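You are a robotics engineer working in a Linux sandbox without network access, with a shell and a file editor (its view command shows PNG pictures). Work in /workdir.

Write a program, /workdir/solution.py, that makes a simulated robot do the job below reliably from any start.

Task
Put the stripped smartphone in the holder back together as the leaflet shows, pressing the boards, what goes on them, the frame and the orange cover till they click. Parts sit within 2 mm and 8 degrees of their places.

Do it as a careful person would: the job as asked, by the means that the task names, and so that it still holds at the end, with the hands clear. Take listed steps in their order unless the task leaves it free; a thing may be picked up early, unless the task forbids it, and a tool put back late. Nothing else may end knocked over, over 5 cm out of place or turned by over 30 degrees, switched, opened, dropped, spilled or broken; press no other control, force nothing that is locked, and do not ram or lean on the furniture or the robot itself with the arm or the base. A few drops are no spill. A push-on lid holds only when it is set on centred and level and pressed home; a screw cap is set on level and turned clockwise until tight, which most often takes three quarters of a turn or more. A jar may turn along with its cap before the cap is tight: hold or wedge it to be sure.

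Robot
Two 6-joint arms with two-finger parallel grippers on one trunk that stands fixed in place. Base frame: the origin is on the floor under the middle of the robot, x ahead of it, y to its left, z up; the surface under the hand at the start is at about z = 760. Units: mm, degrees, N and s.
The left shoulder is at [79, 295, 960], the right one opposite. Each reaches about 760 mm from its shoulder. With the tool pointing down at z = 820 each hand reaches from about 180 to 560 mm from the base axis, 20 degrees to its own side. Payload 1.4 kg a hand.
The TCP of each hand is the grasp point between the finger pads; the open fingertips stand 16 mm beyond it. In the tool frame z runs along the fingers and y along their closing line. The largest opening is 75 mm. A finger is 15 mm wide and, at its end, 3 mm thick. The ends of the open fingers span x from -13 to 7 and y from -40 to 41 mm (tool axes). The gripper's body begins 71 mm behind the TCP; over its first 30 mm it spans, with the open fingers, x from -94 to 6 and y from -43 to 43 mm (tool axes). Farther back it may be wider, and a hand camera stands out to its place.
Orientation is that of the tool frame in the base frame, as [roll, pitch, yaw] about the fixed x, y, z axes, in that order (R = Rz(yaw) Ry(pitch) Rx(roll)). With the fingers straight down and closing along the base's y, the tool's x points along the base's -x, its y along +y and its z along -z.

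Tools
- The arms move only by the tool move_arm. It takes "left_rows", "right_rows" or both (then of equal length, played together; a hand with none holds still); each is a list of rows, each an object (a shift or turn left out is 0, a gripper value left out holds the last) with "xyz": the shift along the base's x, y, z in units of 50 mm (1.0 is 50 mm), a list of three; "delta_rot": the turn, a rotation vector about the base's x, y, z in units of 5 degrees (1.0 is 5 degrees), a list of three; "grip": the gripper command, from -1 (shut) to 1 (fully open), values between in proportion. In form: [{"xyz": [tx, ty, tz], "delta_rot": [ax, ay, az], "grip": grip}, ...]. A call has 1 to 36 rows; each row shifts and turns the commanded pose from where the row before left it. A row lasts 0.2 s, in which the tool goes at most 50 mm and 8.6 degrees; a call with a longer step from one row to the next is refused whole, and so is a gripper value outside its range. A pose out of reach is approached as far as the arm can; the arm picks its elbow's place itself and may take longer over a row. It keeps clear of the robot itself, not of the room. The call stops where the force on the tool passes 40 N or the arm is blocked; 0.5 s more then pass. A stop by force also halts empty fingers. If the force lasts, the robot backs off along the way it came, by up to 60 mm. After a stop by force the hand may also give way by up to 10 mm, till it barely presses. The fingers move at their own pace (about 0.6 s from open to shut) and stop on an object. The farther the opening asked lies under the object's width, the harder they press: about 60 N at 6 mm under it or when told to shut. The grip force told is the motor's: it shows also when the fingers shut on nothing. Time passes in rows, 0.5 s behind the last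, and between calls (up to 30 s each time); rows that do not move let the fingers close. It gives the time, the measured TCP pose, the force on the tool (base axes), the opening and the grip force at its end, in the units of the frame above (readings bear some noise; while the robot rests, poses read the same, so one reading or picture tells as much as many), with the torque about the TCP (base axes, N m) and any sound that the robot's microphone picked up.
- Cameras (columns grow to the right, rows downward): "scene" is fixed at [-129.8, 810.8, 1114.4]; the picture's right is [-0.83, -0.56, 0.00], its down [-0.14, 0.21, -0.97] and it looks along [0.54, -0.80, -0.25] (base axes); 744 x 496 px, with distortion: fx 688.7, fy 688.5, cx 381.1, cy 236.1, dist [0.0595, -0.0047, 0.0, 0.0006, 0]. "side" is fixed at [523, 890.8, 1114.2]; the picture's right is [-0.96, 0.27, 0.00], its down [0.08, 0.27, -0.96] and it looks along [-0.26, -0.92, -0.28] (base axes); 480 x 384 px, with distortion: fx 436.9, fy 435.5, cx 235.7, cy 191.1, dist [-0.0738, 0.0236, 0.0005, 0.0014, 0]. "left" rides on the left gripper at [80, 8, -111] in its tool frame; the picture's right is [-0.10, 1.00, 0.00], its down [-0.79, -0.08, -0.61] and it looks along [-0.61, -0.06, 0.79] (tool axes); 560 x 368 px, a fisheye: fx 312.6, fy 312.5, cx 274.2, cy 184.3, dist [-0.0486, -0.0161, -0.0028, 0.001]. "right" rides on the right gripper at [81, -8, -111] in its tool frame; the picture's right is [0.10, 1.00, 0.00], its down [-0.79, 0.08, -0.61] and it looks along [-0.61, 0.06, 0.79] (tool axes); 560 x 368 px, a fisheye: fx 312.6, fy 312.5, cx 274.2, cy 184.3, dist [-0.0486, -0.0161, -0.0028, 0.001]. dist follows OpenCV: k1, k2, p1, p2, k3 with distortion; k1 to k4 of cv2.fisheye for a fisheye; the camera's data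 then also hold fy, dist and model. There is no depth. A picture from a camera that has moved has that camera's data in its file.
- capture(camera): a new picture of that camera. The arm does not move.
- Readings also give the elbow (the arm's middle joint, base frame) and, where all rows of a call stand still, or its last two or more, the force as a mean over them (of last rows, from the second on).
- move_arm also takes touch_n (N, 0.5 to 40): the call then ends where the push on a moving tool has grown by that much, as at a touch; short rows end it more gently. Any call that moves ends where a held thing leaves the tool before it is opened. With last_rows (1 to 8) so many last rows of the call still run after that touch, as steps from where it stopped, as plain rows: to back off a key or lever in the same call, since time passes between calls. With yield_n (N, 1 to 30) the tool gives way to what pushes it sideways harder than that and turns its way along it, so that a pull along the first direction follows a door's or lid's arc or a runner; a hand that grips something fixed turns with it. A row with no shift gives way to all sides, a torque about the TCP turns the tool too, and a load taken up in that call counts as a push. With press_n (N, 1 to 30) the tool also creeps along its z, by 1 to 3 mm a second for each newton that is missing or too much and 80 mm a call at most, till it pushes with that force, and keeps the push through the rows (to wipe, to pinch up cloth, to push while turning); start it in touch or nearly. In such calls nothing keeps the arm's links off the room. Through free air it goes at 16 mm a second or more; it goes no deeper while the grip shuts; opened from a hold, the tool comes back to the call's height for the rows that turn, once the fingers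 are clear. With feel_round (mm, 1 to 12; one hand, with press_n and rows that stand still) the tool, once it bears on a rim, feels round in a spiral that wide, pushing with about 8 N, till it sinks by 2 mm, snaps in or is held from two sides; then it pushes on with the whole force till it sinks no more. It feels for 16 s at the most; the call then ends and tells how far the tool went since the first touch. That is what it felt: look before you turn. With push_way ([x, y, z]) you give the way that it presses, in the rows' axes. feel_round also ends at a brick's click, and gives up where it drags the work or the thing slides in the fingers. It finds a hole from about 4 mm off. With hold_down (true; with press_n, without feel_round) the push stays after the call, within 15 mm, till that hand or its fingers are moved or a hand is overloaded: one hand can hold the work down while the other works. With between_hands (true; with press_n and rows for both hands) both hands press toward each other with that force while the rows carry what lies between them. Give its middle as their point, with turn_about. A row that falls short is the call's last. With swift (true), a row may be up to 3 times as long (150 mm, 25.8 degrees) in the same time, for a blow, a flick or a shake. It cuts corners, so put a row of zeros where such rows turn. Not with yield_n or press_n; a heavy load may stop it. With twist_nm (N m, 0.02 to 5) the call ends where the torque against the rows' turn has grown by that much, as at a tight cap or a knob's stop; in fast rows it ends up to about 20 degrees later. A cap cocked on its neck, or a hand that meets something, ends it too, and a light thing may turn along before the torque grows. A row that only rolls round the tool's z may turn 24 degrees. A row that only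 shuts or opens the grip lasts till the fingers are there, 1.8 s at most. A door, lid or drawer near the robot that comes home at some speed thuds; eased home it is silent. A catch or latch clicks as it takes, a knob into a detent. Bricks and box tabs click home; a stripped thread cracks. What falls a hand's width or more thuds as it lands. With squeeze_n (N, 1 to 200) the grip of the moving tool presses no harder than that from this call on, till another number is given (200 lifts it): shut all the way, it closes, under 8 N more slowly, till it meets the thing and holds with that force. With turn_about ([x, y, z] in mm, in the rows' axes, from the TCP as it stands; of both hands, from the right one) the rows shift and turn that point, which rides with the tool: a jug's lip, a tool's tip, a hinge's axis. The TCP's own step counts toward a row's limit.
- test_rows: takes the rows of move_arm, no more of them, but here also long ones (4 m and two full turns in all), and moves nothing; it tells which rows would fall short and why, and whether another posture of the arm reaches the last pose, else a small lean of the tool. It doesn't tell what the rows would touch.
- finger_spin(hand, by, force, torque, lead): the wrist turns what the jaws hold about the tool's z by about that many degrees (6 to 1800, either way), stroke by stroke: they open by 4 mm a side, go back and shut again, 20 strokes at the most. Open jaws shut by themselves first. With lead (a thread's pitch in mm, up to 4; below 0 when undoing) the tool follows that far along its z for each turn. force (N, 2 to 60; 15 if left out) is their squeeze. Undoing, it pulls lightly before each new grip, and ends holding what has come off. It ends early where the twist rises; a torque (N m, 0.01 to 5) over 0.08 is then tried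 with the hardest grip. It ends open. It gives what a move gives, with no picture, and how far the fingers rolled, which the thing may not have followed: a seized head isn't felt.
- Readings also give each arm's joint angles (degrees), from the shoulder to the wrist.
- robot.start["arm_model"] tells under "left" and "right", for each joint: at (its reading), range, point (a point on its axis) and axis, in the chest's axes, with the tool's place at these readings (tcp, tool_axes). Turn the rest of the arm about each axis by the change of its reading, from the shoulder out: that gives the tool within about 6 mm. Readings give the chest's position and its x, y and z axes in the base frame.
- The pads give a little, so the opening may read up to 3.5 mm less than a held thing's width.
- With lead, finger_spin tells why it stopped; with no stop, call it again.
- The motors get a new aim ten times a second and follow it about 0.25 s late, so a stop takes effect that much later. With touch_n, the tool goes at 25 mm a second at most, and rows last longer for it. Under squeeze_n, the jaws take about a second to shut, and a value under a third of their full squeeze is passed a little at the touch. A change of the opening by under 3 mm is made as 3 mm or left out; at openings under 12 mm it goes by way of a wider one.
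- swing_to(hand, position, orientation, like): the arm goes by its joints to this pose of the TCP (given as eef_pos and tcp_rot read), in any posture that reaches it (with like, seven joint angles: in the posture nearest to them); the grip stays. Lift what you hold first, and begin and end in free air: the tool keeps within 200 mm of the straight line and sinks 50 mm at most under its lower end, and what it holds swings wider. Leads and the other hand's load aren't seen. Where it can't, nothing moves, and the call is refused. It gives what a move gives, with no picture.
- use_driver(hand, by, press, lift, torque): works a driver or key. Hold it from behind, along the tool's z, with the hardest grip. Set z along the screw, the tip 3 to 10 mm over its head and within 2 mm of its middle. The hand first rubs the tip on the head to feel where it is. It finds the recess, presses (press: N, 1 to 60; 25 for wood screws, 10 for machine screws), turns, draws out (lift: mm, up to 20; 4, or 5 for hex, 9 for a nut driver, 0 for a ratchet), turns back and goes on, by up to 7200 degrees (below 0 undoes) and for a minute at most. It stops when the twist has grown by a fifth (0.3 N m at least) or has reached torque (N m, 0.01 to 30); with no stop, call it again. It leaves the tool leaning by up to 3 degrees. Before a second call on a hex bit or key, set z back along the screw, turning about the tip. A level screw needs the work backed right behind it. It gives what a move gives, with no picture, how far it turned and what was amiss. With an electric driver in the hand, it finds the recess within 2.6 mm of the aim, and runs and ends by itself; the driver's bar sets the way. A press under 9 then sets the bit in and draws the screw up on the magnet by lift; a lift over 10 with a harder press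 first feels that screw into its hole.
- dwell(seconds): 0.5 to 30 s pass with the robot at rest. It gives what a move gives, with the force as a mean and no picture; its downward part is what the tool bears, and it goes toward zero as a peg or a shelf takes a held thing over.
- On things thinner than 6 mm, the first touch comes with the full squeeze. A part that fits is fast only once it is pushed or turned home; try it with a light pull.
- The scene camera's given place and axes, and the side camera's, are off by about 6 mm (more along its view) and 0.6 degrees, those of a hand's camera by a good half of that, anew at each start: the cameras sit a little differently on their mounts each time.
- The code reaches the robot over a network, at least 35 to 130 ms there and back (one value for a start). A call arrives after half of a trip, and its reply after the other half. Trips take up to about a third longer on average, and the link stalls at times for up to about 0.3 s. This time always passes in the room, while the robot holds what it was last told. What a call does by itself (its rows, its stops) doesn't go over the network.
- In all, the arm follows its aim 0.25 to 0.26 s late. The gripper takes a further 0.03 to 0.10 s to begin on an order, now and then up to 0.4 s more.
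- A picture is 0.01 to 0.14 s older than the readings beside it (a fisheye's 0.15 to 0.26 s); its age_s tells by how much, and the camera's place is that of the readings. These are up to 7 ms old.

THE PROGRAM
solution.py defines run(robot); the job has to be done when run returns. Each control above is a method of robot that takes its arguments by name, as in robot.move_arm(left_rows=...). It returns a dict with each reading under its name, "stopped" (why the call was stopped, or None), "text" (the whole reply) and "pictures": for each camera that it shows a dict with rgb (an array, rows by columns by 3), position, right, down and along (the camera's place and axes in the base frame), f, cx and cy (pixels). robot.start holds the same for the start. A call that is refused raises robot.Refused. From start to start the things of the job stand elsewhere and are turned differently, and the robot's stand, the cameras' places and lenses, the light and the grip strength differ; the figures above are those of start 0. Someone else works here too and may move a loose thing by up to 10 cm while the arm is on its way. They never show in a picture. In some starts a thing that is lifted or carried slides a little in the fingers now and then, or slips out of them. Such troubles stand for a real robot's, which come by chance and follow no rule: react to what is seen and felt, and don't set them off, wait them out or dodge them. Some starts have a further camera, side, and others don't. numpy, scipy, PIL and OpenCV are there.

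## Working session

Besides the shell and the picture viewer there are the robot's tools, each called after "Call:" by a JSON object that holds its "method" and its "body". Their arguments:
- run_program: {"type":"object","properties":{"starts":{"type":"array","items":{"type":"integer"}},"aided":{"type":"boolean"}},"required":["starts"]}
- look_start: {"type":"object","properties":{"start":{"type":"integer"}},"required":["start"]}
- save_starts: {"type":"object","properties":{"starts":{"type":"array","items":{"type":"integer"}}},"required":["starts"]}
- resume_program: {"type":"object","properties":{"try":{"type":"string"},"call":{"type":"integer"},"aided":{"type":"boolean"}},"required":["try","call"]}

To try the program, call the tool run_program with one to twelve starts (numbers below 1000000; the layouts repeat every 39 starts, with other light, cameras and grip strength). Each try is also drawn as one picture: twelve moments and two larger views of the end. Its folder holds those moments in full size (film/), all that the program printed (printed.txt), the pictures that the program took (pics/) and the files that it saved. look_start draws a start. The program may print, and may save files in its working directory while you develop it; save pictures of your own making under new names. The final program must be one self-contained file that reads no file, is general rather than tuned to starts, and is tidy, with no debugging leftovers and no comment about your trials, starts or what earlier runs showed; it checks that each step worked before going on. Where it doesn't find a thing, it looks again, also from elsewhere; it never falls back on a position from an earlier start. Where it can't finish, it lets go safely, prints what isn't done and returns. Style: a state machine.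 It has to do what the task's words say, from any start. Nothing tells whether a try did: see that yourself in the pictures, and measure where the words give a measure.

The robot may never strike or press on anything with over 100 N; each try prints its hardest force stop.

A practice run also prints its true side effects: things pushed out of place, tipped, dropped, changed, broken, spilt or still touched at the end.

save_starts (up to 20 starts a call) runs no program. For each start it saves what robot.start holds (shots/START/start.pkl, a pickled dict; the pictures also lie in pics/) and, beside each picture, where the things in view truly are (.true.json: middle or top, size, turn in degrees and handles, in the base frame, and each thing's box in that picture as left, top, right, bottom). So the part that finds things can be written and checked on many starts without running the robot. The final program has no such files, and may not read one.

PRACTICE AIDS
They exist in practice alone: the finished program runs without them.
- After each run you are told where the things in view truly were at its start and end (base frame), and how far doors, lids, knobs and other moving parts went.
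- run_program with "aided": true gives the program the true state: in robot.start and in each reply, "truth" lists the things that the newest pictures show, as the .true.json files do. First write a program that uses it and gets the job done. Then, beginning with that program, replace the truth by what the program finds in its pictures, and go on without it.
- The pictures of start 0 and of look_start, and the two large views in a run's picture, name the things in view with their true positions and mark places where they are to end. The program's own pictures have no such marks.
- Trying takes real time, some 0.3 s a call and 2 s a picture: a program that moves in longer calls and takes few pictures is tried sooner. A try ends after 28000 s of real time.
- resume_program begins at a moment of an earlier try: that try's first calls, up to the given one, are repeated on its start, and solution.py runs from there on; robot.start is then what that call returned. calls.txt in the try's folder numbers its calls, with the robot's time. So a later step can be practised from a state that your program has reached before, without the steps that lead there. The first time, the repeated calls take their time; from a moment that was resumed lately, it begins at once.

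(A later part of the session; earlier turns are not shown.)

```bash
cd /workdir/dev; ./lg 029_start162 'INSERT earp' 32 | cut -c1-140; ./lg 029_start167 'PLAN link' 40 | grep -v found| cut -c1-140;  ./lg 029_start169 'PLAN link' 58 | cut -c1-140; ./lg 029_start174 'PLAN link' 36 | cut -c1-140
```

```text
== INSERT earpiece t 451.2
 q [37.72 56.43 57.3 63.59 88.26 33.21]
 held share 0.61 like 0.42 [-0.02 0. 0.06 0.05 0.05 -0.19]
 landed 1 [-0.28 0.34 3.13] -> [-2.45 1.2 0.79] yaw 0.4
 landed 6 [1.31 -0.16 4.43] -> [-0.25 0.48 -0.09] yaw 0.6
 dragged 0 [1.61]
 dragged 1 [1.27]
 cornered [-1. 1.] [-0.09 0.07 -0.45] yaw 0.5
 level [0.07 0.39 -0.38 -1.08 0.18 0.1 ]
 opened 2.55 0.1 [0.18 -0.28 -0.01] {'snap': 0, 'pop': 0}
== CHECK earpiece t 484.9
 check share 0.34 like 0.26 [1.41 -2.42 -1.93 2.15 3.52 -1.77]
== EXAMINE earpiece t 492.0
 not here [1.56 58.48 20.04]
== SURVEY earpiece t 501.6
 found battery 1.61 0.0 [-166.8 -196.4 0. 0. 0. -67.34]
 found rear cover 1.55 0.0 [62. -258. 0. 0. 0. 74.69]
 found mid frame 1.41 0.0 [6. 284.8 0. 0. 0. -33.99]
 found link strip 1.10 0.0 [-81.12 -237.16 0. 0. 0. 4.66]
 found charging board 0.95 6.8 [30.11 -135.13 6.8 0. 0. 3.32]
 found logic board 0.71 6.8 [14.4 132.4 6.8 0. 0. -3.32]
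 found sim reader 1.41 6.8 [-150.18 15.28 6.8 0. 0. 0. ]
 found loudspeaker 1.21 0.0 [-161.97 -136.63 0. 0. 0. 36.7 ]
 found connector clip 1.17 6.8 [-96.94 -75.21 6.8 0. 0. 0. ]
 found shield can 0.96 6.8 [-149.66 135.39 6.8 0. 0. 0. ]
 found vibration motor 0.72 0.0 [-110.98 82. 0. 0. 0. 10.05]
 found main camera 0.66 0.0 [-15.59 178.4 0. 0. 0. 73.41]
 found wide camera 0.57 0.0 [-76.33 255.5 0. 0. 0. 70.06]
 found earpiece -0.21 -6.0 [97.64 263.84 -6. 0. 0. 53.3 ]
== PLAN earpiece t 535.7
== EXAMINE earpiece t 535.7
 not here [97.64 263.84 -3.52]
== PLAN link strip t 1291.5
 hold ('left', 0, 90, 0) -2.0 (0, 0) False
== PICK link strip t 1291.5
 spot 0.65 [0.04 0.39 0. 0. 0. 0. ]
 near share 0.85 like 0.26 [0.02 0.31 0. 0.01 -0. 0.1 ]
 near share 0.86 like 0.21 [0. -0.07 0. 0.01 0. -0.07]
 at grasp 10 [0.07 0.08 -0.73 0.21 -0.04 -0.06] [45.75 70.49 37.74 71.32 88.07 98.91]
 missed -7.0 11.5 None
== RECOVER link strip t 1317.8
== EXAMINE link strip t 1319.7
 not here [-114.1 -250.78 2.78]
== SURVEY link strip t 1331.7
== PLAN link strip t 1372.8
== EXAMINE link strip t 1372.8
 examined link strip 0.25 -6.0 [109.76 284.24 -6. 0. 0. 166. ]
== PLAN link strip t 1403.9
== EXAMINE link strip t 1403.9
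 not here [108.19 281.87 -3.66]
== SURVEY link strip t 1412.1
== PLAN link strip t 1448.5
== EXAMINE link strip t 1448.5
 examined link strip 0.25 -6.0 [109.48 287.74 -6. 0. 0. 165.33]
== PLAN link strip t 1479.7
SKIP link strip
== PLAN connector clip t 1484.5
 hold ('left', 0, -90, 0) -5.1 (0, 0) False
== PICK connector clip t 1484.5
 spot 0.94 [-0.45 -0.31 0. 0. 0. 2.29]
 near share 0.36 like 0.17 [0.9 1.15 0. -0. -0. -4.67]
 near share 0.29 like 0.10 [-0.36 -0.39 0. -0. -0. -0.1 ]
 at grasp 3 [1.13 1.04 -0.16 0.11 0.15 -0.25] [37.63 48.02 80.49 51.56 88.34 -54.41]
 missed -27.4 55.2 None
== PLAN link strip t 903.2
 hold ('left', 0, 90, 0) -4.1 (0, 0) False
== PICK link strip t 903.2
 spot -0.44 [11.76 -1.1 0. 0. 0. -5.92]
== EXAMINE link strip t 910.6
 examined link strip 0.90 0.0 [-155.16 -61.76 0. 0. 0. 142. ]
== EXAMINE link strip t 922.7
 examined link strip 0.99 0.0 [-155.3 -62.28 0. 0. 0. 141.33]
== PLAN link strip t 938.4
 hold ('left', 0, 90, 0) -4.1 (0, 0) False
== PICK link strip t 938.4
 spot 0.66 [0.09 0.79 -0. 0. 0. 0. ]
 near share 0.93 like 0.19 [0.06 0.22 0. 0.01 -0. -0.09]
 near share 0.90 like 0.18 [0.35 -0.29 0. 0.01 -0. 0.02]
 at grasp 4 [-0.6 1.33 -0.56 -0.25 0.16 0.02] [43.2 34.97 105.33 40.38 88.94 -86.5 ]
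 held share 0.96 like 0.16 [-0.01 -0.01 1.19 0.83 -0.02 -0.05]
 shut -1.4 out 2.08 2.7
== INSERT link strip t 955.1
 q [16.42 54.08 61.32 65.84 89.23 105.31]
 held share 0.94 like 0.15 [0.01 0.11 -0.24 0.45 0.04 -0.03]
 landed 3 [0.39 0.41 2.21] -> [0.36 -0.15 1.91] yaw -0.1
 opened 2.6 0.1 [0. -0. 0.1] {'snap': 7, 'pop': 0}
== CHECK link strip t 976.6
 check share 0.78 like 0.41 [-0.8 -0.19 1.33 0.61 5.07 -2.77]
== PRESS link strip t 983.6
 pressed [-3. 0.6 21.6] True [-2.26 1.91 2.32]
== CHECK link strip t 995.9
 check share 0.75 like 0.36 [0.07 -0.17 0.97 0.11 0.89 -2.89]
== REVIEW link strip t 1001.8
== CHECK link strip t 1001.8
 check share 0.83 like 0.33 [0.07 -0.22 1.2 -0.05 1.49 -2.79]
== PRESS link strip t 1007.7
 pressed [1.2 -1.3 22.8] True [-1.53 0.66 2.01]
== CHECK link strip t 1018.9
 check share 0.76 like 0.33 [0.31 -0.91 0.42 -0.65 -3.02 -2.25]
== REVIEW link strip t 1024.9
== CHECK sim reader t 1024.9
 check share 0.88 like 0.66 [0.21 -0.14 0.43 -0.66 -0. -1.18]
== PRESS sim reader t 1031.8
 pressed [-0.8 -0.5 22.5] False [-2.78 1.59 -0.67]
 pressed [1. -0.4 28. ] False [-5.56 2.59 -6.64]
== CHECK sim reader t 1045.3
 check share 0.89 like 0.59 [0.37 -0.07 0.36 0.65 0.15 -0.48]
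== REVIEW sim reader t 1052.3
== CHECK shield can t 1052.3
 check share 0.77 like 0.59 [0.3 -0.4 0.46 0.39 0.17 -0.77]
== PRESS shield can t 1059.2
 pressed [0.1 -1.4 23.2] False [-1.65 2.29 -0.33]
 pressed [-1.9 -0.9 27.9] False [-5.14 3.12 -6.56]
== CHECK shield can t 1073.1
 check share 0.88 like 0.66 [-0.04 -0.26 0.47 0.22 -0.15 -0.82]
== REVIEW shield can t 1080.2
== CHECK loudspeaker t 1080.2
 check share 0.73 like 0.81 [-1. 0.12 0.78 -1.66 -0.57 0.01]
== PRESS loudspeaker t 1085.9
 pressed [1.6 -0.4 24. ] False [-4.76 2.6 -0.02]
 pressed [-0.6 0.4 29.5] False [-6.43 4.04 -5.68]
== CHECK loudspeaker t 1101.0
== PLAN link strip t 1896.9
 hold ('right', 0, 90, 4) 1.8 (0, 0) False
== PICK link strip t 1896.9
 spot 0.84 [-0.41 3.59 0. 0. 0. 0. ]
 near share 0.91 like 0.45 [0.28 -1.58 0. 0.01 0. -0.04]
 near share 0.88 like 0.38 [-0.07 -0.04 0. 0. 0. 0. ]
 at grasp 3 [-0.07 0.02 -0.66 -0.12 0.43 0.17] [7.96 44.46 93.02 11.3 66.39 -35.72]
 held share 0.79 like 0.25 [-0.02 0.01 -0.1 0.47 0.04 0.1 ]
 shut -1.1 out 3.48 2.7
== INSERT link strip t 1914.9
 q [21.72 68.65 35.96 57.8 54.82 -65.12]
 held share 0.70 like 0.35 [-0.12 0.35 -0.18 0.13 -0.12 -0.3 ]
 landed 8 [0.36 -0.2 4.38] -> [-0.23 0.04 1.23] yaw -0.0
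 opened 2.6 0.0 [0.1 -0.1 0.2] {'snap': 7, 'pop': 0}
== CHECK link strip t 1940.2
 check share 0.83 like 0.46 [-0.23 -0.31 1.19 0.19 1.45 -0.01]
== PRESS link strip t 1946.0
 pressed [0.3 1. 0.5] True [0.42 0.92 5.31]
== CHECK link strip t 1962.7
 check share 0.86 like 0.53 [-0.28 -0.04 1.41 0.38 1.77 -2.57]
== REVIEW link strip t 1969.3
== CHECK link strip t 1969.3
 check share 0.83 like 0.52 [-0.23 0.1 1.47 0.43 1.28 -2.56]
== PRESS link strip t 1974.1
 pressed [1.7 1.9 4.4] True [-2.76 -0.12 4.89]
== CHECK link strip t 1988.8
 check share 0.84 like 0.53 [0.02 -0.37 1.35 0.42 1.59 -2.28]
== REVIEW link strip t 1995.6
== CHECK loudspeaker t 1995.6
 check share 0.77 like 0.57 [-0.47 0.38 0.62 -0.24 0.05 -0.56]
== PRESS loudspeaker t 2001.4
 pressed [-2. -0.8 21.6] False [-7.61 -1.4 -2.23]
 pressed [-0.7 0.3 6.3] False [-2. 0.12 4.63]
== CHECK loudspeaker t 2014.6
 check share 0.74 like 0.73 [-0.87 -0.07 0.44 -1.49 0.43 -1.79]
== REVIEW loudspeaker t 2021.6
```

```bash
cd /workdir/dev; ls; wc -l src/*; cat src/70_job*
```

```text
__pycache__
aid.py
an14.py
an14b.py
an16.py
ba.pkl
ba.py
blk.py
bv.py
cal.py
cam.py
close.py
col.pkl
col.py
colfit.py
colres.py
colstat.py
data
data_true.pkl
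dbg_chart.py
dbg_cmp.py
dbg_odd.py
devrun.py
ds.py
dyn.py
dyn2.py
ed.py
edge.py
exp1.py
exp2.py
fba.py
fuse.py
fv.py
gba.pkl
gba.py
gba2.py
guard.py
heard.py
kin.py
leaf.py
lg
mkdata.py
mktrue.py
mont.py
ortho.py
over.py
pba.py
pba_battery.pkl
pba_charging.pkl
pba_clip.pkl
pba_cover.pkl
pba_earpiece.pkl
pba_frame.pkl
pba_headphone.pkl
pba_logic.pkl
pba_loud.pkl
pba_main.pkl
pba_motor.pkl
pba_selfie.pkl
pba_shield.pkl
pba_sim.pkl
pba_strip.pkl
pba_wide.pkl
ph.py
plot.py
pops.py
pre.py
rc.py
reach.py
s16_32.pkl
s16_9.pkl
sm.py
src
src_021
src_025
src_026
src_027
src_027b
src_029
stops.py
t1.py
t_close.py
t_dim.py
t_ex.py
t_find.py
t_holds.py
t_mat.py
t_phone.py
t_plan.py
t_seat.py
t_stock.py
t_tilt.py
t_why.py
t_z.py
t_z2.py
truth.py
tv.py
views.pkl
xl.py
zoom.py
   105 src/10_geometry.py
   109 src/20_shapes.py
   224 src/25_parts.py
   284 src/30_view.py
   297 src/35_find.py
   423 src/40_arm.py
   107 src/50_grasp.py
   267 src/60_plan.py
   580 src/70_job.py
  2396 total


# ---------------------------------------------------------------- the job

class State(enum.Enum):
    CALIBRATE, SURVEY, NEXT, EXAMINE, PLAN, PICK, LAY_DOWN, INSERT, CHECK, RUB, PRESS, REVIEW, RECOVER, FINISH, DONE = range(15)


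SQUEEZE = 45
NUDGES = np.array([(0, 0, 0), (2, 0, 0), (-2, 0, 0), (0, 2, 0), (0, -2, 0), (2, 2, 0), (2, -2, 0), (-2, 2, 0), (-2, -2, 0)], float)
DRAG_LOAD = 4.0
MOST_SETBACKS = 12
SURVEY_STOPS = (((-90, 0, 0, 0), (-70, 110, 0, -10), (-70, 250, 15, -10), (-150, 260, 0, -15), (-150, 100, -20, -15),
                 (-40, 30, -30, 20)),
                ((-150, 20, 20, -10), (-20, 80, -45, 0), (10, 190, -20, 5), (-20, 310, 20, 0), (-130, 330, 30, -10),
                 (-160, 180, 0, -20)))      # the left hand's x, y, bearing and lean


class Job:
    """The state machine: each state is a method that returns the next one."""

    def __init__(self, robot):
        self.robot, self.bench = robot, Bench()
        self.sounds = Counter()
        self.arms = [Arm(robot, name, self.sounds) for name in ("left", "right")]
        self.planners, self.setbacks, self.layings = {}, Counter(), Counter()
        self.part = self.hold = None
        self.held = None        # the part's pose in the hand
        self.doubtful = set()       # the parts whose lie has to be seen from near by
        self.touches = []       # what the fingertips have done to the part since it was set down
        self.snaps = {}     # how many clicks had been heard when each part was picked
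        self.suspects = None        # the parts still to be pressed again, after one was heard to come out
        self.unexplained = 0        # clicks that stayed missing even so
        self.examined = None, 0.0       # the part last seen from near by, and how surely
        self.lost_at = None     # where to look first for a part whose place is unknown
        self.shunned = []       # parts with places where they only seemed to be
        self.surveys = 0
        self.views = []

    def run(self):
        state = State.CALIBRATE
        while state is not State.DONE:
            log(f"== {state.name} {self.part and self.part.name} t {self.robot.t} cpu {time.process_time():.0f}")  # dev
            try:
                state = getattr(self, state.name.lower())()
            except (Trouble, self.robot.Refused) as trouble:
                log("TROUBLE", trouble, self.arm.reply["stopped"])  # dev
                state = self.setback(State.RECOVER) if state is not State.FINISH else State.DONE
        left = [part.name for part in self.bench.parts if part not in self.bench.seated]
        left += ["a part that came unclicked"] * (self.unexplained > 0)
        print("Not done: " + ", ".join(left) if left else "The phone is assembled.")

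    def setback(self, then):
        self.setbacks[self.part] += 1
        return then if self.setbacks[self.part] <= MOST_SETBACKS else State.FINISH

    @property
    def planner(self):
        if self.part not in self.planners:
            self.planners[self.part] = Planner(self.bench, self.arms, self.part)
        return self.planners[self.part]

    @property
    def due(self):
        return next((part for part in self.bench.parts if part not in self.bench.seated), None)

    @property
    def spare_clicks(self):
        """How many more parts are fast, by the sounds, than are taken for seated."""
        return self.sounds["snap"] - self.sounds["pop"] + self.unexplained - sum(part.clicks for part in self.bench.seated)

    @property
    def may_be_fast(self):
        """Whether the part has clicked since it was picked; it mustn't be pulled at then."""
        return self.part.clicks and self.sounds["snap"] > self.snaps.get(self.part, math.inf)

    # -- looking

    def use(self, arm):
        if arm is not self.arm:
            self.arm.park()
        self.arm = arm
        return arm

    def look(self):
        cargo = [apply(self.held, self.part.corners)] if self.arm.gripped else []
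        view = self.arm.locate(self.arm.capture(), BENCH_EDGES, cargo)
        keep(view, self)  # dev
        return view

    def look_round(self, point, views, count):
        """Adds pictures of a point from other sides till there are so many."""
        def cost(option):
            effort, arm, _, sight = option
            nearest = max((sight @ unit(view.eye - point) for view in views), default=0)
            return effort + 3 * (arm is not self.arm) + 0.12 * max(0, 50 - math.acos(min(nearest, 1)) / DEG)

        while len(views) < count:
            options = viewpoints(self.arms, point, 31 if over_holder(point, 45) else 14)
            if not options:
                raise Trouble("there is nowhere to look from")
            _, arm, q, _ = min(options, key=cost)
            self.use(arm).travel(q, FULL_OPENING)
            views = views + [self.look()]
        return views

    def others(self, parts):
        """The outlines of the holder and of all but these parts."""
        stands = [apply(placed, part.stand_corners) for part, placed in self.bench.stands.items() if part not in parts]
        return [HOLDER_CORNERS, KNOB_CORNERS, *stands, *(silhouette(part, placed) for part, placed in self.bench.poses.items()
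                                                         if part not in parts)]

    def spot(self, views, expected, reach):
        """The part's pose, if it lies as expected and within reach of there."""
        part, middle = self.part, apply(expected, self.part.middle)
        if over_holder(middle):
            nudges = [(x, y, 0) for x, y in itertools.product((-2, 0, 2), repeat=2)]
            fit = best_fit(views, part, expected, certainty((2, 2, 0.4), (2, 2, 5)), nudges)
            log("  spot on holder", fit.share, fit.resemblance, tw(inverse(expected) @ fit.pose))  # dev
            return fit.pose if fit.share > 0.3 else None
        sights, swing = best_sights(sights_of(views, self.others([part])), part, middle), min(6, 80 / part.radius)
        find = sights and search(sights, part, middle, reach, swing * np.arange(-4, 5, 2), swing, expected,
                                 apply(expected, part.corners)[:, 2].min())
        log("  spot", find and find.score, find and tw(inverse(expected) @ find.pose))  # dev
        if not find or find.score < 0.1:
            return None
        if part.small and quarter_turns(expected) != 1:
            flipped = find.pose @ shift(*part.middle) @ turn("x", 180) @ shift(*-part.middle)
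            evidence = [compare(*sights[0], part, placed, np.zeros((1, 2)))[0][0] for placed in (find.pose, flipped)]
            if evidence[1] > evidence[0] + 0.1:
                log("  flipped?", evidence)  # dev
                return None
        return fit_lying(views, part, find.pose)

    def fit_held(self, views, slide, rise):
        """Refines the part's pose in the fingers, where it may have slid and risen by about so much."""
        closing, up = self.held[1, :3], (self.arm.hand @ self.held)[2, :3]
        along = unit(np.cross(closing, up))
        axes = np.array([along, closing, np.cross(along, closing)])
        to_axes = np.kron(np.eye(2), axes)
        information = to_axes.T @ certainty((slide, 0.3, rise), (0.6, 1.5, 0.8)) @ to_axes
        nudges = np.outer((0, 1.3, -1.3, 2.6, -2.6), axes[2]) if rise > 0.5 else np.zeros((1, 3))
        fit = best_fit([self.arm.inside(view) for view in views], self.part, self.held, information, nudges)
        log(f"  held share {fit.share:.2f} like {fit.resemblance:.2f}", tw(inverse(self.held) @ fit.pose))  # dev
        self.held = fit.pose
        views[-1].part = views[-1].hand @ self.held  # dev
        return fit

    def settle_held(self, view, point, low, high):
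        """Moves the held part along the line of sight, on which a picture says least, till a point of it is between two heights."""
        there = apply(view.hand @ self.held, point)
        sight = unit(there - view.eye)
        change = np.clip(there[2], low, high) - there[2]
        self.held = inverse(view.hand) @ shift(*(sight * np.clip(change / sight[2], -3, 3))) @ view.hand @ self.held
        if change: log("  settled", change)  # dev

    def tour(self, arm, stops):
        """Pictures over an arm's side of the bench, with the fingers at several openings."""
        views = []
        for x, y, bearing, lean in stops:
            postures = (arm.reach(hand_pose((x, y * arm.side, 100), bearing * arm.side, lean + more)) for more in (0, 10, 20, 30))
            q = next((q for q in postures if q is not None), None)
            if q is not None:
                self.use(arm).travel(q, (70, 20, 45)[len(views) % 3])
                views.append(arm.capture())
        return views

    # -- states: finding things

    def calibrate(self):
        """Finds the mat, and learns how each hand and its camera truly stand."""
        pictures = self.robot.start["pictures"]
        if self.setbacks[None]:
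            pictures = {name: self.robot.capture(camera=name)["pictures"][name] for name in pictures}
        mat = find_mat([View(picture) for picture in pictures.values()])
        if mat is None:
            for arm in self.arms:
                arm.play(arm.ramp([arm.aim + (arm.rest - arm.aim) / 3]))
            return self.setback(State.CALIBRATE)
        for arm in self.arms[::-1]:
            arm.base = inverse(mat)
            arm.park()
        for arm in self.arms:
            views = self.tour(arm, SURVEY_STOPS[0])
            arm.find_mount(views)
            self.views += [arm.locate(view, BENCH_EDGES) for view in views]
        for view in self.views: keep(view, self)  # dev
        return State.SURVEY

    def survey(self):
        """Looks for all loose parts over the whole bench."""
        bench = self.bench
        if self.surveys:
            self.views = [arm.locate(view, BENCH_EDGES) for arm in sorted(self.arms, key=lambda arm: arm is not self.arm)
                          for view in self.tour(arm, SURVEY_STOPS[self.surveys % 2])]
            for view in self.views: keep(view, self)  # dev
        self.surveys += 1
        loose = [part for part in bench.parts if part not in bench.seated]
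        found = take_stock(self.views, loose, self.others(loose), self.shunned, SURVEY_ROUNDS)
        for part, find in found.items():
            log(f"  found {part.name} {find.score:.2f} {find.level}", tw(find.pose))  # dev
            bench.note(part, find.pose)
        self.doubtful = {part for part, find in found.items() if find.score < 0.45 or not lies_plainly(part, find.pose)}
        return State.NEXT

    def next(self):
        if self.spare_clicks < 0:
            return State.REVIEW
        self.part, self.suspects = self.due, None
        if self.part is None:
            return State.FINISH
        return State.PLAN if self.part in self.bench.poses else self.setback(State.SURVEY)

    def review(self):
        """Takes up again, nearest first, the parts that may have been heard to come out."""
        bench = self.bench
        if self.suspects is None:
            fast = [part for part in bench.seated if part.clicks]
            here = apply(self.arm.hand, TIP)
            self.suspects = fast[-1:] if fast[-1].shell else \
                sorted(fast, key=lambda part: np.linalg.norm((bench.seat(part)[:3, 3] - here)[:2]) + part.radius)
        if not self.suspects:
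            self.unexplained += 1
            return State.NEXT
        self.part, self.touches = self.suspects.pop(0), []
        bench.seated.remove(self.part)
        return State.CHECK

    def examine(self):
        """Looks at the part from near by, or for it round where it was last."""
        part, bench = self.part, self.bench
        point = self.lost_at = apply(bench.poses.pop(part), part.middle) if part in bench.poses else self.lost_at
        views = self.look_round(point, [], 3)
        rivals = [other for other in bench.parts if other.small and part.small and other is not part
                  and (other in self.doubtful or other not in bench.poses)]
        hidden, least = self.others([part, *rivals]), max(-0.05 - 0.03 * self.setbacks[part], -0.2) + 0.3 * (not part.small)
        found = take_stock(views, [part, *rivals], hidden, [], [(least, True, 0.04)], point[:2])
        if part not in found or found[part].score < 0.2:
            found |= take_stock(views, [part], self.others([part]), [], [(0.4, True, 0.04)])
        for other, find in found.items():
            log(f"  examined {other.name} {find.score:.2f} {find.level}", tw(find.pose))  # dev
            if other is part or find.score > 0.2:
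                bench.note(other, fit_lying(views, other, find.pose))
                self.doubtful.add(other)
        if part not in found:
            self.shunned.append((part, point[:2]))
            log("  not here", point)  # dev
            return self.setback(State.NEXT)
        for view in views: view.part = bench.poses[part]  # dev
        if np.linalg.norm(apply(bench.poses[part], part.middle) - point) > 25:
            return self.setback(State.EXAMINE)
        self.doubtful.discard(part)
        self.examined = part, found[part].score
        return State.PLAN

    def plan(self):
        """Chooses the next move of the part or, if it is hemmed in, of a neighbour."""
        part, bench = self.part, self.bench
        placed = bench.poses[part]
        if part in self.doubtful:
            return State.EXAMINE
        self.hold = self.planner.next_move(aside=part is not self.due)
        if self.hold:
            log("  hold", self.hold.kind, round(self.hold.cost, 1), self.hold.grasp.grip.middle, self.hold.settled is not None and tw(self.hold.settled))  # dev
            return State.PICK
        gaps = {other: gap_to(apply(placed, part.skirt), [(there, other.blocks)]) + 5 * self.setbacks[other]
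< truncated lines 379-407 >
...  log("  at grasp", arm.count, tw(inverse(placed @ grasp.hand) @ arm.hand), arm.q / DEG)  # dev
            if not self.shut_on(placed):
                self.planner.blame(hold)
                if examined is part and sureness < 0.15:
                    self.shunned.append((part, self.bench.poses.pop(part)[:2, 3]))
                    arm.lift(HOVER)
                    return self.setback(State.NEXT)
                return self.setback(State.RECOVER)
            standing_out = apply(inverse(self.held), tip_corners(grasp.grip.width))[:, 2].min()
            log("  shut", arm.opening - grasp.grip.width, "out", standing_out, grasp.grip.floor)  # dev
            if hold.laid is not None or standing_out > grasp.grip.floor - 1.2 - 0.15 * attempt or attempt == 3:
                break
            if not lies_plainly(part, placed) or over_holder(placed[:3, 3]):      # it can't be let go here
                self.hold = hold = self.planner.lay_down([replace(hold, cost=0.0)]) or hold
                break
            placed = shift(*(arm.hand @ self.held)[:2, 3] - placed[:2, 3]) @ placed
            arm.grip(hold.opening, 10)     # it has ridden up between the fingers
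        del self.bench.poses[part]
        self.lost_at = None
        arm.lift(HOVER)
        return State.INSERT if hold.laid is None else State.LAY_DOWN

    def refine(self, placed):
        """The part's pose from a new picture, given one that is nearly right."""
        view = self.look()
        fit = best_fit([view], self.part, placed, lying(placed, 0.03, 0.05 if lies_flat(placed) else 2), 0.6 * NUDGES[:5])
        log(f"  near share {fit.share:.2f} like {fit.resemblance:.2f}", tw(inverse(placed) @ fit.pose))  # dev
        view.part = fit.pose  # dev
        return fit.pose if fit.share > 0.2 else placed

    def shut_on(self, placed):
        """Shuts the fingers on the part and sees how it sits in them; tells whether they hold it."""
        arm, grasp = self.arm, self.hold.grasp
        self.held = inverse(grasp.hand)
        self.held[[0, 2], 3] = (inverse(arm.hand) @ placed)[[0, 2], 3]
        arm.clicked, self.snaps[self.part] = False, self.sounds["snap"]
        arm.grip(0, SQUEEZE)
        if arm.reply["stopped"] or arm.squeeze < 12 or not -3.6 < arm.opening - grasp.grip.width < 1.2:
            log("  missed", arm.opening - grasp.grip.width, arm.squeeze, arm.reply["stopped"])  # dev
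            arm.grip(self.hold.opening, 10)
            return False
        arm.gripped = arm.opening
        self.fit_held([self.look()], 0.15, 1.5)
        return True

    def let_go(self, spare):
        """Eases off, opens by a little and rises; gives the part's pose as it was let go."""
        arm, width = self.arm, self.hold.grasp.grip.width
        arm.gripped = None
        if arm.clicked:     # a firm grip would lever it out again
            arm.play([arm.aim], squeeze_n=2)
        arm.ease()
        placed, before = arm.hand @ self.held, arm.hand
        for _ in range(3):      # a smaller change of the opening would go by way of a wider one
            arm.grip(min(max(width + spare, arm.opening + 3.5), FULL_OPENING), 10)
            log("  opened", arm.opening - width, arm.squeeze, arm.hand[:3, 3] - before[:3, 3], dict(self.sounds))  # dev
            if arm.squeeze < 6 and arm.opening > width + 1:
                break
        arm.lift(18)
        self.touches = []
        return placed

    def lay_down(self):
        part, hold, arm = self.part, self.hold, self.arm
        if hold.laid is None:
            self.hold = hold = self.planner.lay_down([replace(hold, cost=0.0)])
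            if hold is None:
                raise Trouble("there is no room to lay the part down")
        hand = hold.laid @ hold.grasp.hand
        arm.travel(arm.joints_for(shift(z=HOVER) @ hand))
        self.look()
        arm.servo(shift(z=6) @ hand, (3, 3, 2), 2)
        arm.land(apply(arm.hand @ self.held, part.corners)[:, 2].min(), 1.0)
        middle = apply(self.let_go(hold.opening - hold.grasp.grip.width), part.middle)
        self.bench.poses[part] = resting(part, hold.settled, middle, 0.0)
        if hold.grasp.laying and abs(hold.grasp.lean) > 42:
            self.doubtful.add(part)
        self.layings[part] += 1
        return self.setback(State.NEXT) if self.layings[part] > 3 else State.NEXT

    def land_corner(self, corner, wanted, accept):
        """Sets a point of the held part down over its seat; gives by how much it is off, if that is accepted."""
        part, arm, goal = self.part, self.arm, self.bench.seat(self.part)
        bias = np.zeros(2)
        arm.servo(shift(z=part.rim + 4.5) @ goal @ wanted @ inverse(self.held), (1.5, 1.5, 2), 1.2, apply(self.held, corner))
        self.views = self.views[-1:] + [self.look()]
        self.fit_held(self.views, 0.6, 0.6)
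        for _ in range(3):
            point = apply(self.held, corner)
            arm.servo(goal @ shift(*bias, part.rim + 1.6) @ wanted @ inverse(self.held), (0.7, 0.7, 1.1),
                      np.clip(30 / part.radius, 0.35, 1), point)
            hover = apply(inverse(goal) @ arm.hand, point) - apply(wanted, corner)  # dev
            arm.land(apply(inverse(goal) @ arm.hand, point)[2], part.rim + 0.5, point)
            view = self.look()
            self.settle_held(view, corner, goal[2, 3] - 0.3, math.inf)
            placed = view.part = inverse(goal) @ view.hand @ self.held
            miss = apply(placed, corner) - apply(wanted, corner)
            view.part = goal @ placed  # dev
            log("  landed", arm.count, hover, "->", miss, f"yaw {heading(placed):.1f}")  # dev
            if accept(miss[:2], heading(placed)):
                return miss[:2]
            bias -= 0.5 * np.clip(miss[:2], -2, 2)
            arm.lift(part.rim + 2.5 - miss[2])
        return None

    def drag(self, point, way, room, first):
        """Draws a point of the hand along x and y in turn, this far to a wall each; tells whether the walls held it."""
        arm, axes = self.arm, self.bench.seat(self.part)[:3, :3]
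        start, pull = apply(arm.hand, point), np.array([0, 0, -DRAG_LOAD])
        arm.bear([axes @ pull], point)
        for axis in (first, 1 - first):
            trace = []  # dev
            for force in (1.8, 2.6, 3.4, 4.2, 5.0, 5.8):
                pull[axis] = way[axis] * force
                arm.bear([axes @ pull], point)
                beyond = way * (axes.T @ (apply(arm.hand, point) - start))[:2] - room
                trace.append(beyond[axis])  # dev
                if beyond.max() > 5.5 or beyond.min() < -room.max() - 4:
                    log("  slid", axis, np.array(trace), beyond)  # dev
                    return False
                if beyond[axis] > 0.5 * force + 0.3:
                    break
            log("  dragged", axis, np.array(trace))  # dev
            pull[axis] = way[axis] * 2.0
        arm.bear([axes @ pull], point)
        return True

    def seek(self, way, first):
        """One try at getting the held part into its seat; tells whether it seems to be in."""
        part, arm, goal = self.part, self.arm, self.bench.seat(self.part)
        inward, short = way * part.guide.value, np.abs(part.shortfall)
        wanted = entry(part, way, self.hold.raised)
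        if part.guide is Guide.NOTHING:
            return self.land_corner(np.zeros(3), wanted, lambda miss, yaw: np.abs(miss).max() < 1.3
                                    and abs(yaw) * DEG * part.radius < 0.7) is not None
        corner = np.array([*way * part.half, 0])
        miss = self.land_corner(corner, wanted, lambda miss, _: np.all((inward * miss < short - 0.6) & (inward * miss > -2.6)))
        point = apply(self.held, corner)
        if miss is None or not self.drag(point, inward, short - inward * miss, first):
            return False
        view = self.look()
        view.part = view.hand @ self.held  # dev
        off = (apply(inverse(goal) @ view.hand, point) - corner) * [*inward, 1]
        log("  cornered", way, off, f"yaw {heading(inverse(goal) @ view.hand @ self.held):.1f}")  # dev
        if off[:2].min() < -1.5 or off[:2].max() > 2.2:
            return False
        if self.hold.raised:        # the far side will drop in as it is let go
            return True
        level = pose(goal[:3, :3], apply(arm.hand, point) - goal[:3, :3] @ corner - 0.5 * UP) @ inverse(self.held)
        stops = arm.line(level, point)
        push = goal[:3, :3] @ [*(1.5 if part.guide is Guide.LID else 2.5) * inward, -6]      # a lid would draw the phone along
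        arm.bear([push] * len(stops), point, stops)
        arm.bear([push, -6 * UP], self.held[:3, 3])
        view = self.look()
        view.part = view.hand @ self.held  # dev
        off = to_twist(inverse(goal) @ view.hand @ self.held)
        log("  level", tw(inverse(goal) @ view.hand @ self.held))  # dev
        return arm.clicked or np.abs(off[:2]).max() < 2.0

    def push_home(self, point):
        """Presses ever harder till it clicks."""
        for forces in ((10, 14, 18, 21, 24), (24, 27, 30, 32)):
            if not self.arm.clicked:
                with contextlib.suppress(Blocked):
                    self.arm.bear([-force * UP for force in forces], point)
                log("  pressed", self.arm.force, self.arm.clicked, apply(self.arm.hand, point) - self.bench.seat(self.part)[:3, 3])  # dev

    def insert(self):
        part, hold, arm, goal = self.part, self.hold, self.arm, self.bench.seat(self.part)
        arm.travel(arm.joints_for(shift(z=part.rim + 10) @ goal @ turn("y", -hold.raised) @ hold.grasp.hand))
        self.views = [self.look()]
        log("  q", arm.q / DEG)  # dev
        for attempt in range(5):
            first = 0 if part.shell else attempt % 2
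            if self.seek(hold.ways[attempt % len(hold.ways)], first) or self.may_be_fast:
                firm = part.clicks and not part.thin and not hold.raised
                if firm:
                    self.push_home(self.held[:3, 3])
                if self.may_be_fast or not firm or attempt:
                    return self.release()
            arm.lift(part.rim + 5)
        self.planner.blame(hold)
        return self.setback(State.LAY_DOWN)

    def release(self):
        """Lets go of the part over its seat."""
        self.bench.poses[self.part] = self.bench.seat(self.part)
        self.let_go(2.5)
        return State.CHECK

    def check(self):
        """Sees how the part lies after it was let go over its seat, and what is still to be done to it."""
        part, arm, goal = self.part, self.arm, self.bench.seat(self.part)
        if self.may_be_fast and self.spare_clicks > 0:
            return self.seated()
        arm.grip(min(2 * part.radius + 40, FULL_OPENING), SQUEEZE)
        views = self.look_round(apply(goal, part.middle), [self.look()], 2)
        nudges = [(x, y, 0) for x, y in itertools.product((-2, 0, 2), repeat=2)] + [(0, 0, 2)]
        fit = best_fit(views, part, goal, certainty(1.5, 6), nudges)
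        off = to_twist(inverse(goal) @ fit.pose)
        aside, tilt, turned = np.abs(off[:2]).max(), np.abs(off[3:5]).max() / DEG, abs(off[5]) / DEG
        log(f"  check share {fit.share:.2f} like {fit.resemblance:.2f}", tw(inverse(goal) @ fit.pose))  # dev
        for view in views: view.part = fit.pose  # dev
        seen = fit.share > 0.35
        if self.may_be_fast and (aside < 1.8 if seen else not part.small):
            return self.seated() if State.PRESS in self.touches else State.PRESS
        self.bench.poses[part] = fit.pose
        if not seen:
            return self.setback(State.EXAMINE)
        if not part.clicks and aside < 1.3 and off[2] < 0.85 and tilt < min(7, 90 / part.radius) and turned < 6 + 90 * (part.symmetry > 4):
            return self.seated()
        if aside < 3.5 and turned < min(10, 120 / part.radius) + 90 * (part.symmetry > 4) and len(self.touches) < 4:
            if part.clicks and aside < 1.3 + 0.7 * (part.guide is not Guide.POCKET) and self.touches[-1:] != [State.PRESS]:
                return State.PRESS
            if part.guide is Guide.POCKET:
                return State.RUB
        self.planner.blame(self.hold)
        return self.setback(State.PLAN)

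    def seated(self):
        self.bench.poses[self.part] = self.bench.seat(self.part)
        self.bench.seated.append(self.part)
        return State.NEXT

    def touch(self, state):
        """Sets the fingertips lightly on the part as it lies over its seat; gives the point of the hand that bears."""
        part, placed = self.part, self.bench.seat(self.part)
        self.touches.append(state)
        placed[:2, 3] = self.bench.poses[part][:2, 3]
        arm, hand, point = self.planner.press_pose(placed)
        self.use(arm).travel(arm.joints_for(shift(z=8) @ hand), part.press_opening)
        self.look()
        arm.servo(shift(z=4) @ hand, (1, 1, 1.2), 1, point)
        arm.clicked = False
        arm.land(apply(arm.hand, point)[2] - apply(hand, point)[2], 2.7, point)
        return point

    def rub(self):
        """Draws a part that rides on its seat's rim into the seat with the fingertips."""
        off = to_twist(inverse(self.bench.seat(self.part)) @ self.bench.poses[self.part])
        lean = off[:2] + 0.5 * self.part.half * [-off[4], off[3]]       # it rides up on the side to which it is off
        way, point = -lean / np.abs(lean).max(), self.touch(State.RUB)
        start = apply(self.arm.hand, point)
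        for force in (1.5, 2.3, 3.1, 3.9, 4.7):
            self.arm.bear([[*force * way, -DRAG_LOAD]], point)
            log("  rubbed", way, apply(self.arm.hand, point) - start)  # dev
            if np.linalg.norm((apply(self.arm.hand, point) - start)[:2]) > 3.5:
                break
        self.arm.lift(18)
        return State.CHECK

    def press(self):
        """Presses the part home with the fingertips."""
        self.push_home(self.touch(State.PRESS))
        self.arm.lift(18)
        return State.CHECK

    def recover(self):
        """Gets the hand free after something went wrong."""
        part, arm = self.part, self.arm
        if arm.gripped and self.may_be_fast:
            return self.release()
        if self.lost_at is None and not arm.gripped:
            self.lost_at = apply(arm.hand, TIP) * [1, 1, 0]
        if apply(arm.hand, TIP)[2] < 45:
            arm.lift(15)
        if arm.gripped:
            self.planner.blame(self.hold)
            self.hold = replace(self.hold, laid=None)
            return State.LAY_DOWN
        if part in self.bench.poses and over_holder(self.bench.poses[part][:3, 3]):
            return State.CHECK
        return State.EXAMINE if part else State.CALIBRATE

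    def finish(self):
        """Lets go of whatever is held, low over the bench, and clears the hands away."""
        arm = self.arm
        if arm.gripped:
            self.lay_down()
        arm.park()
        return State.DONE


def run(robot):
    Job(robot).run()
```

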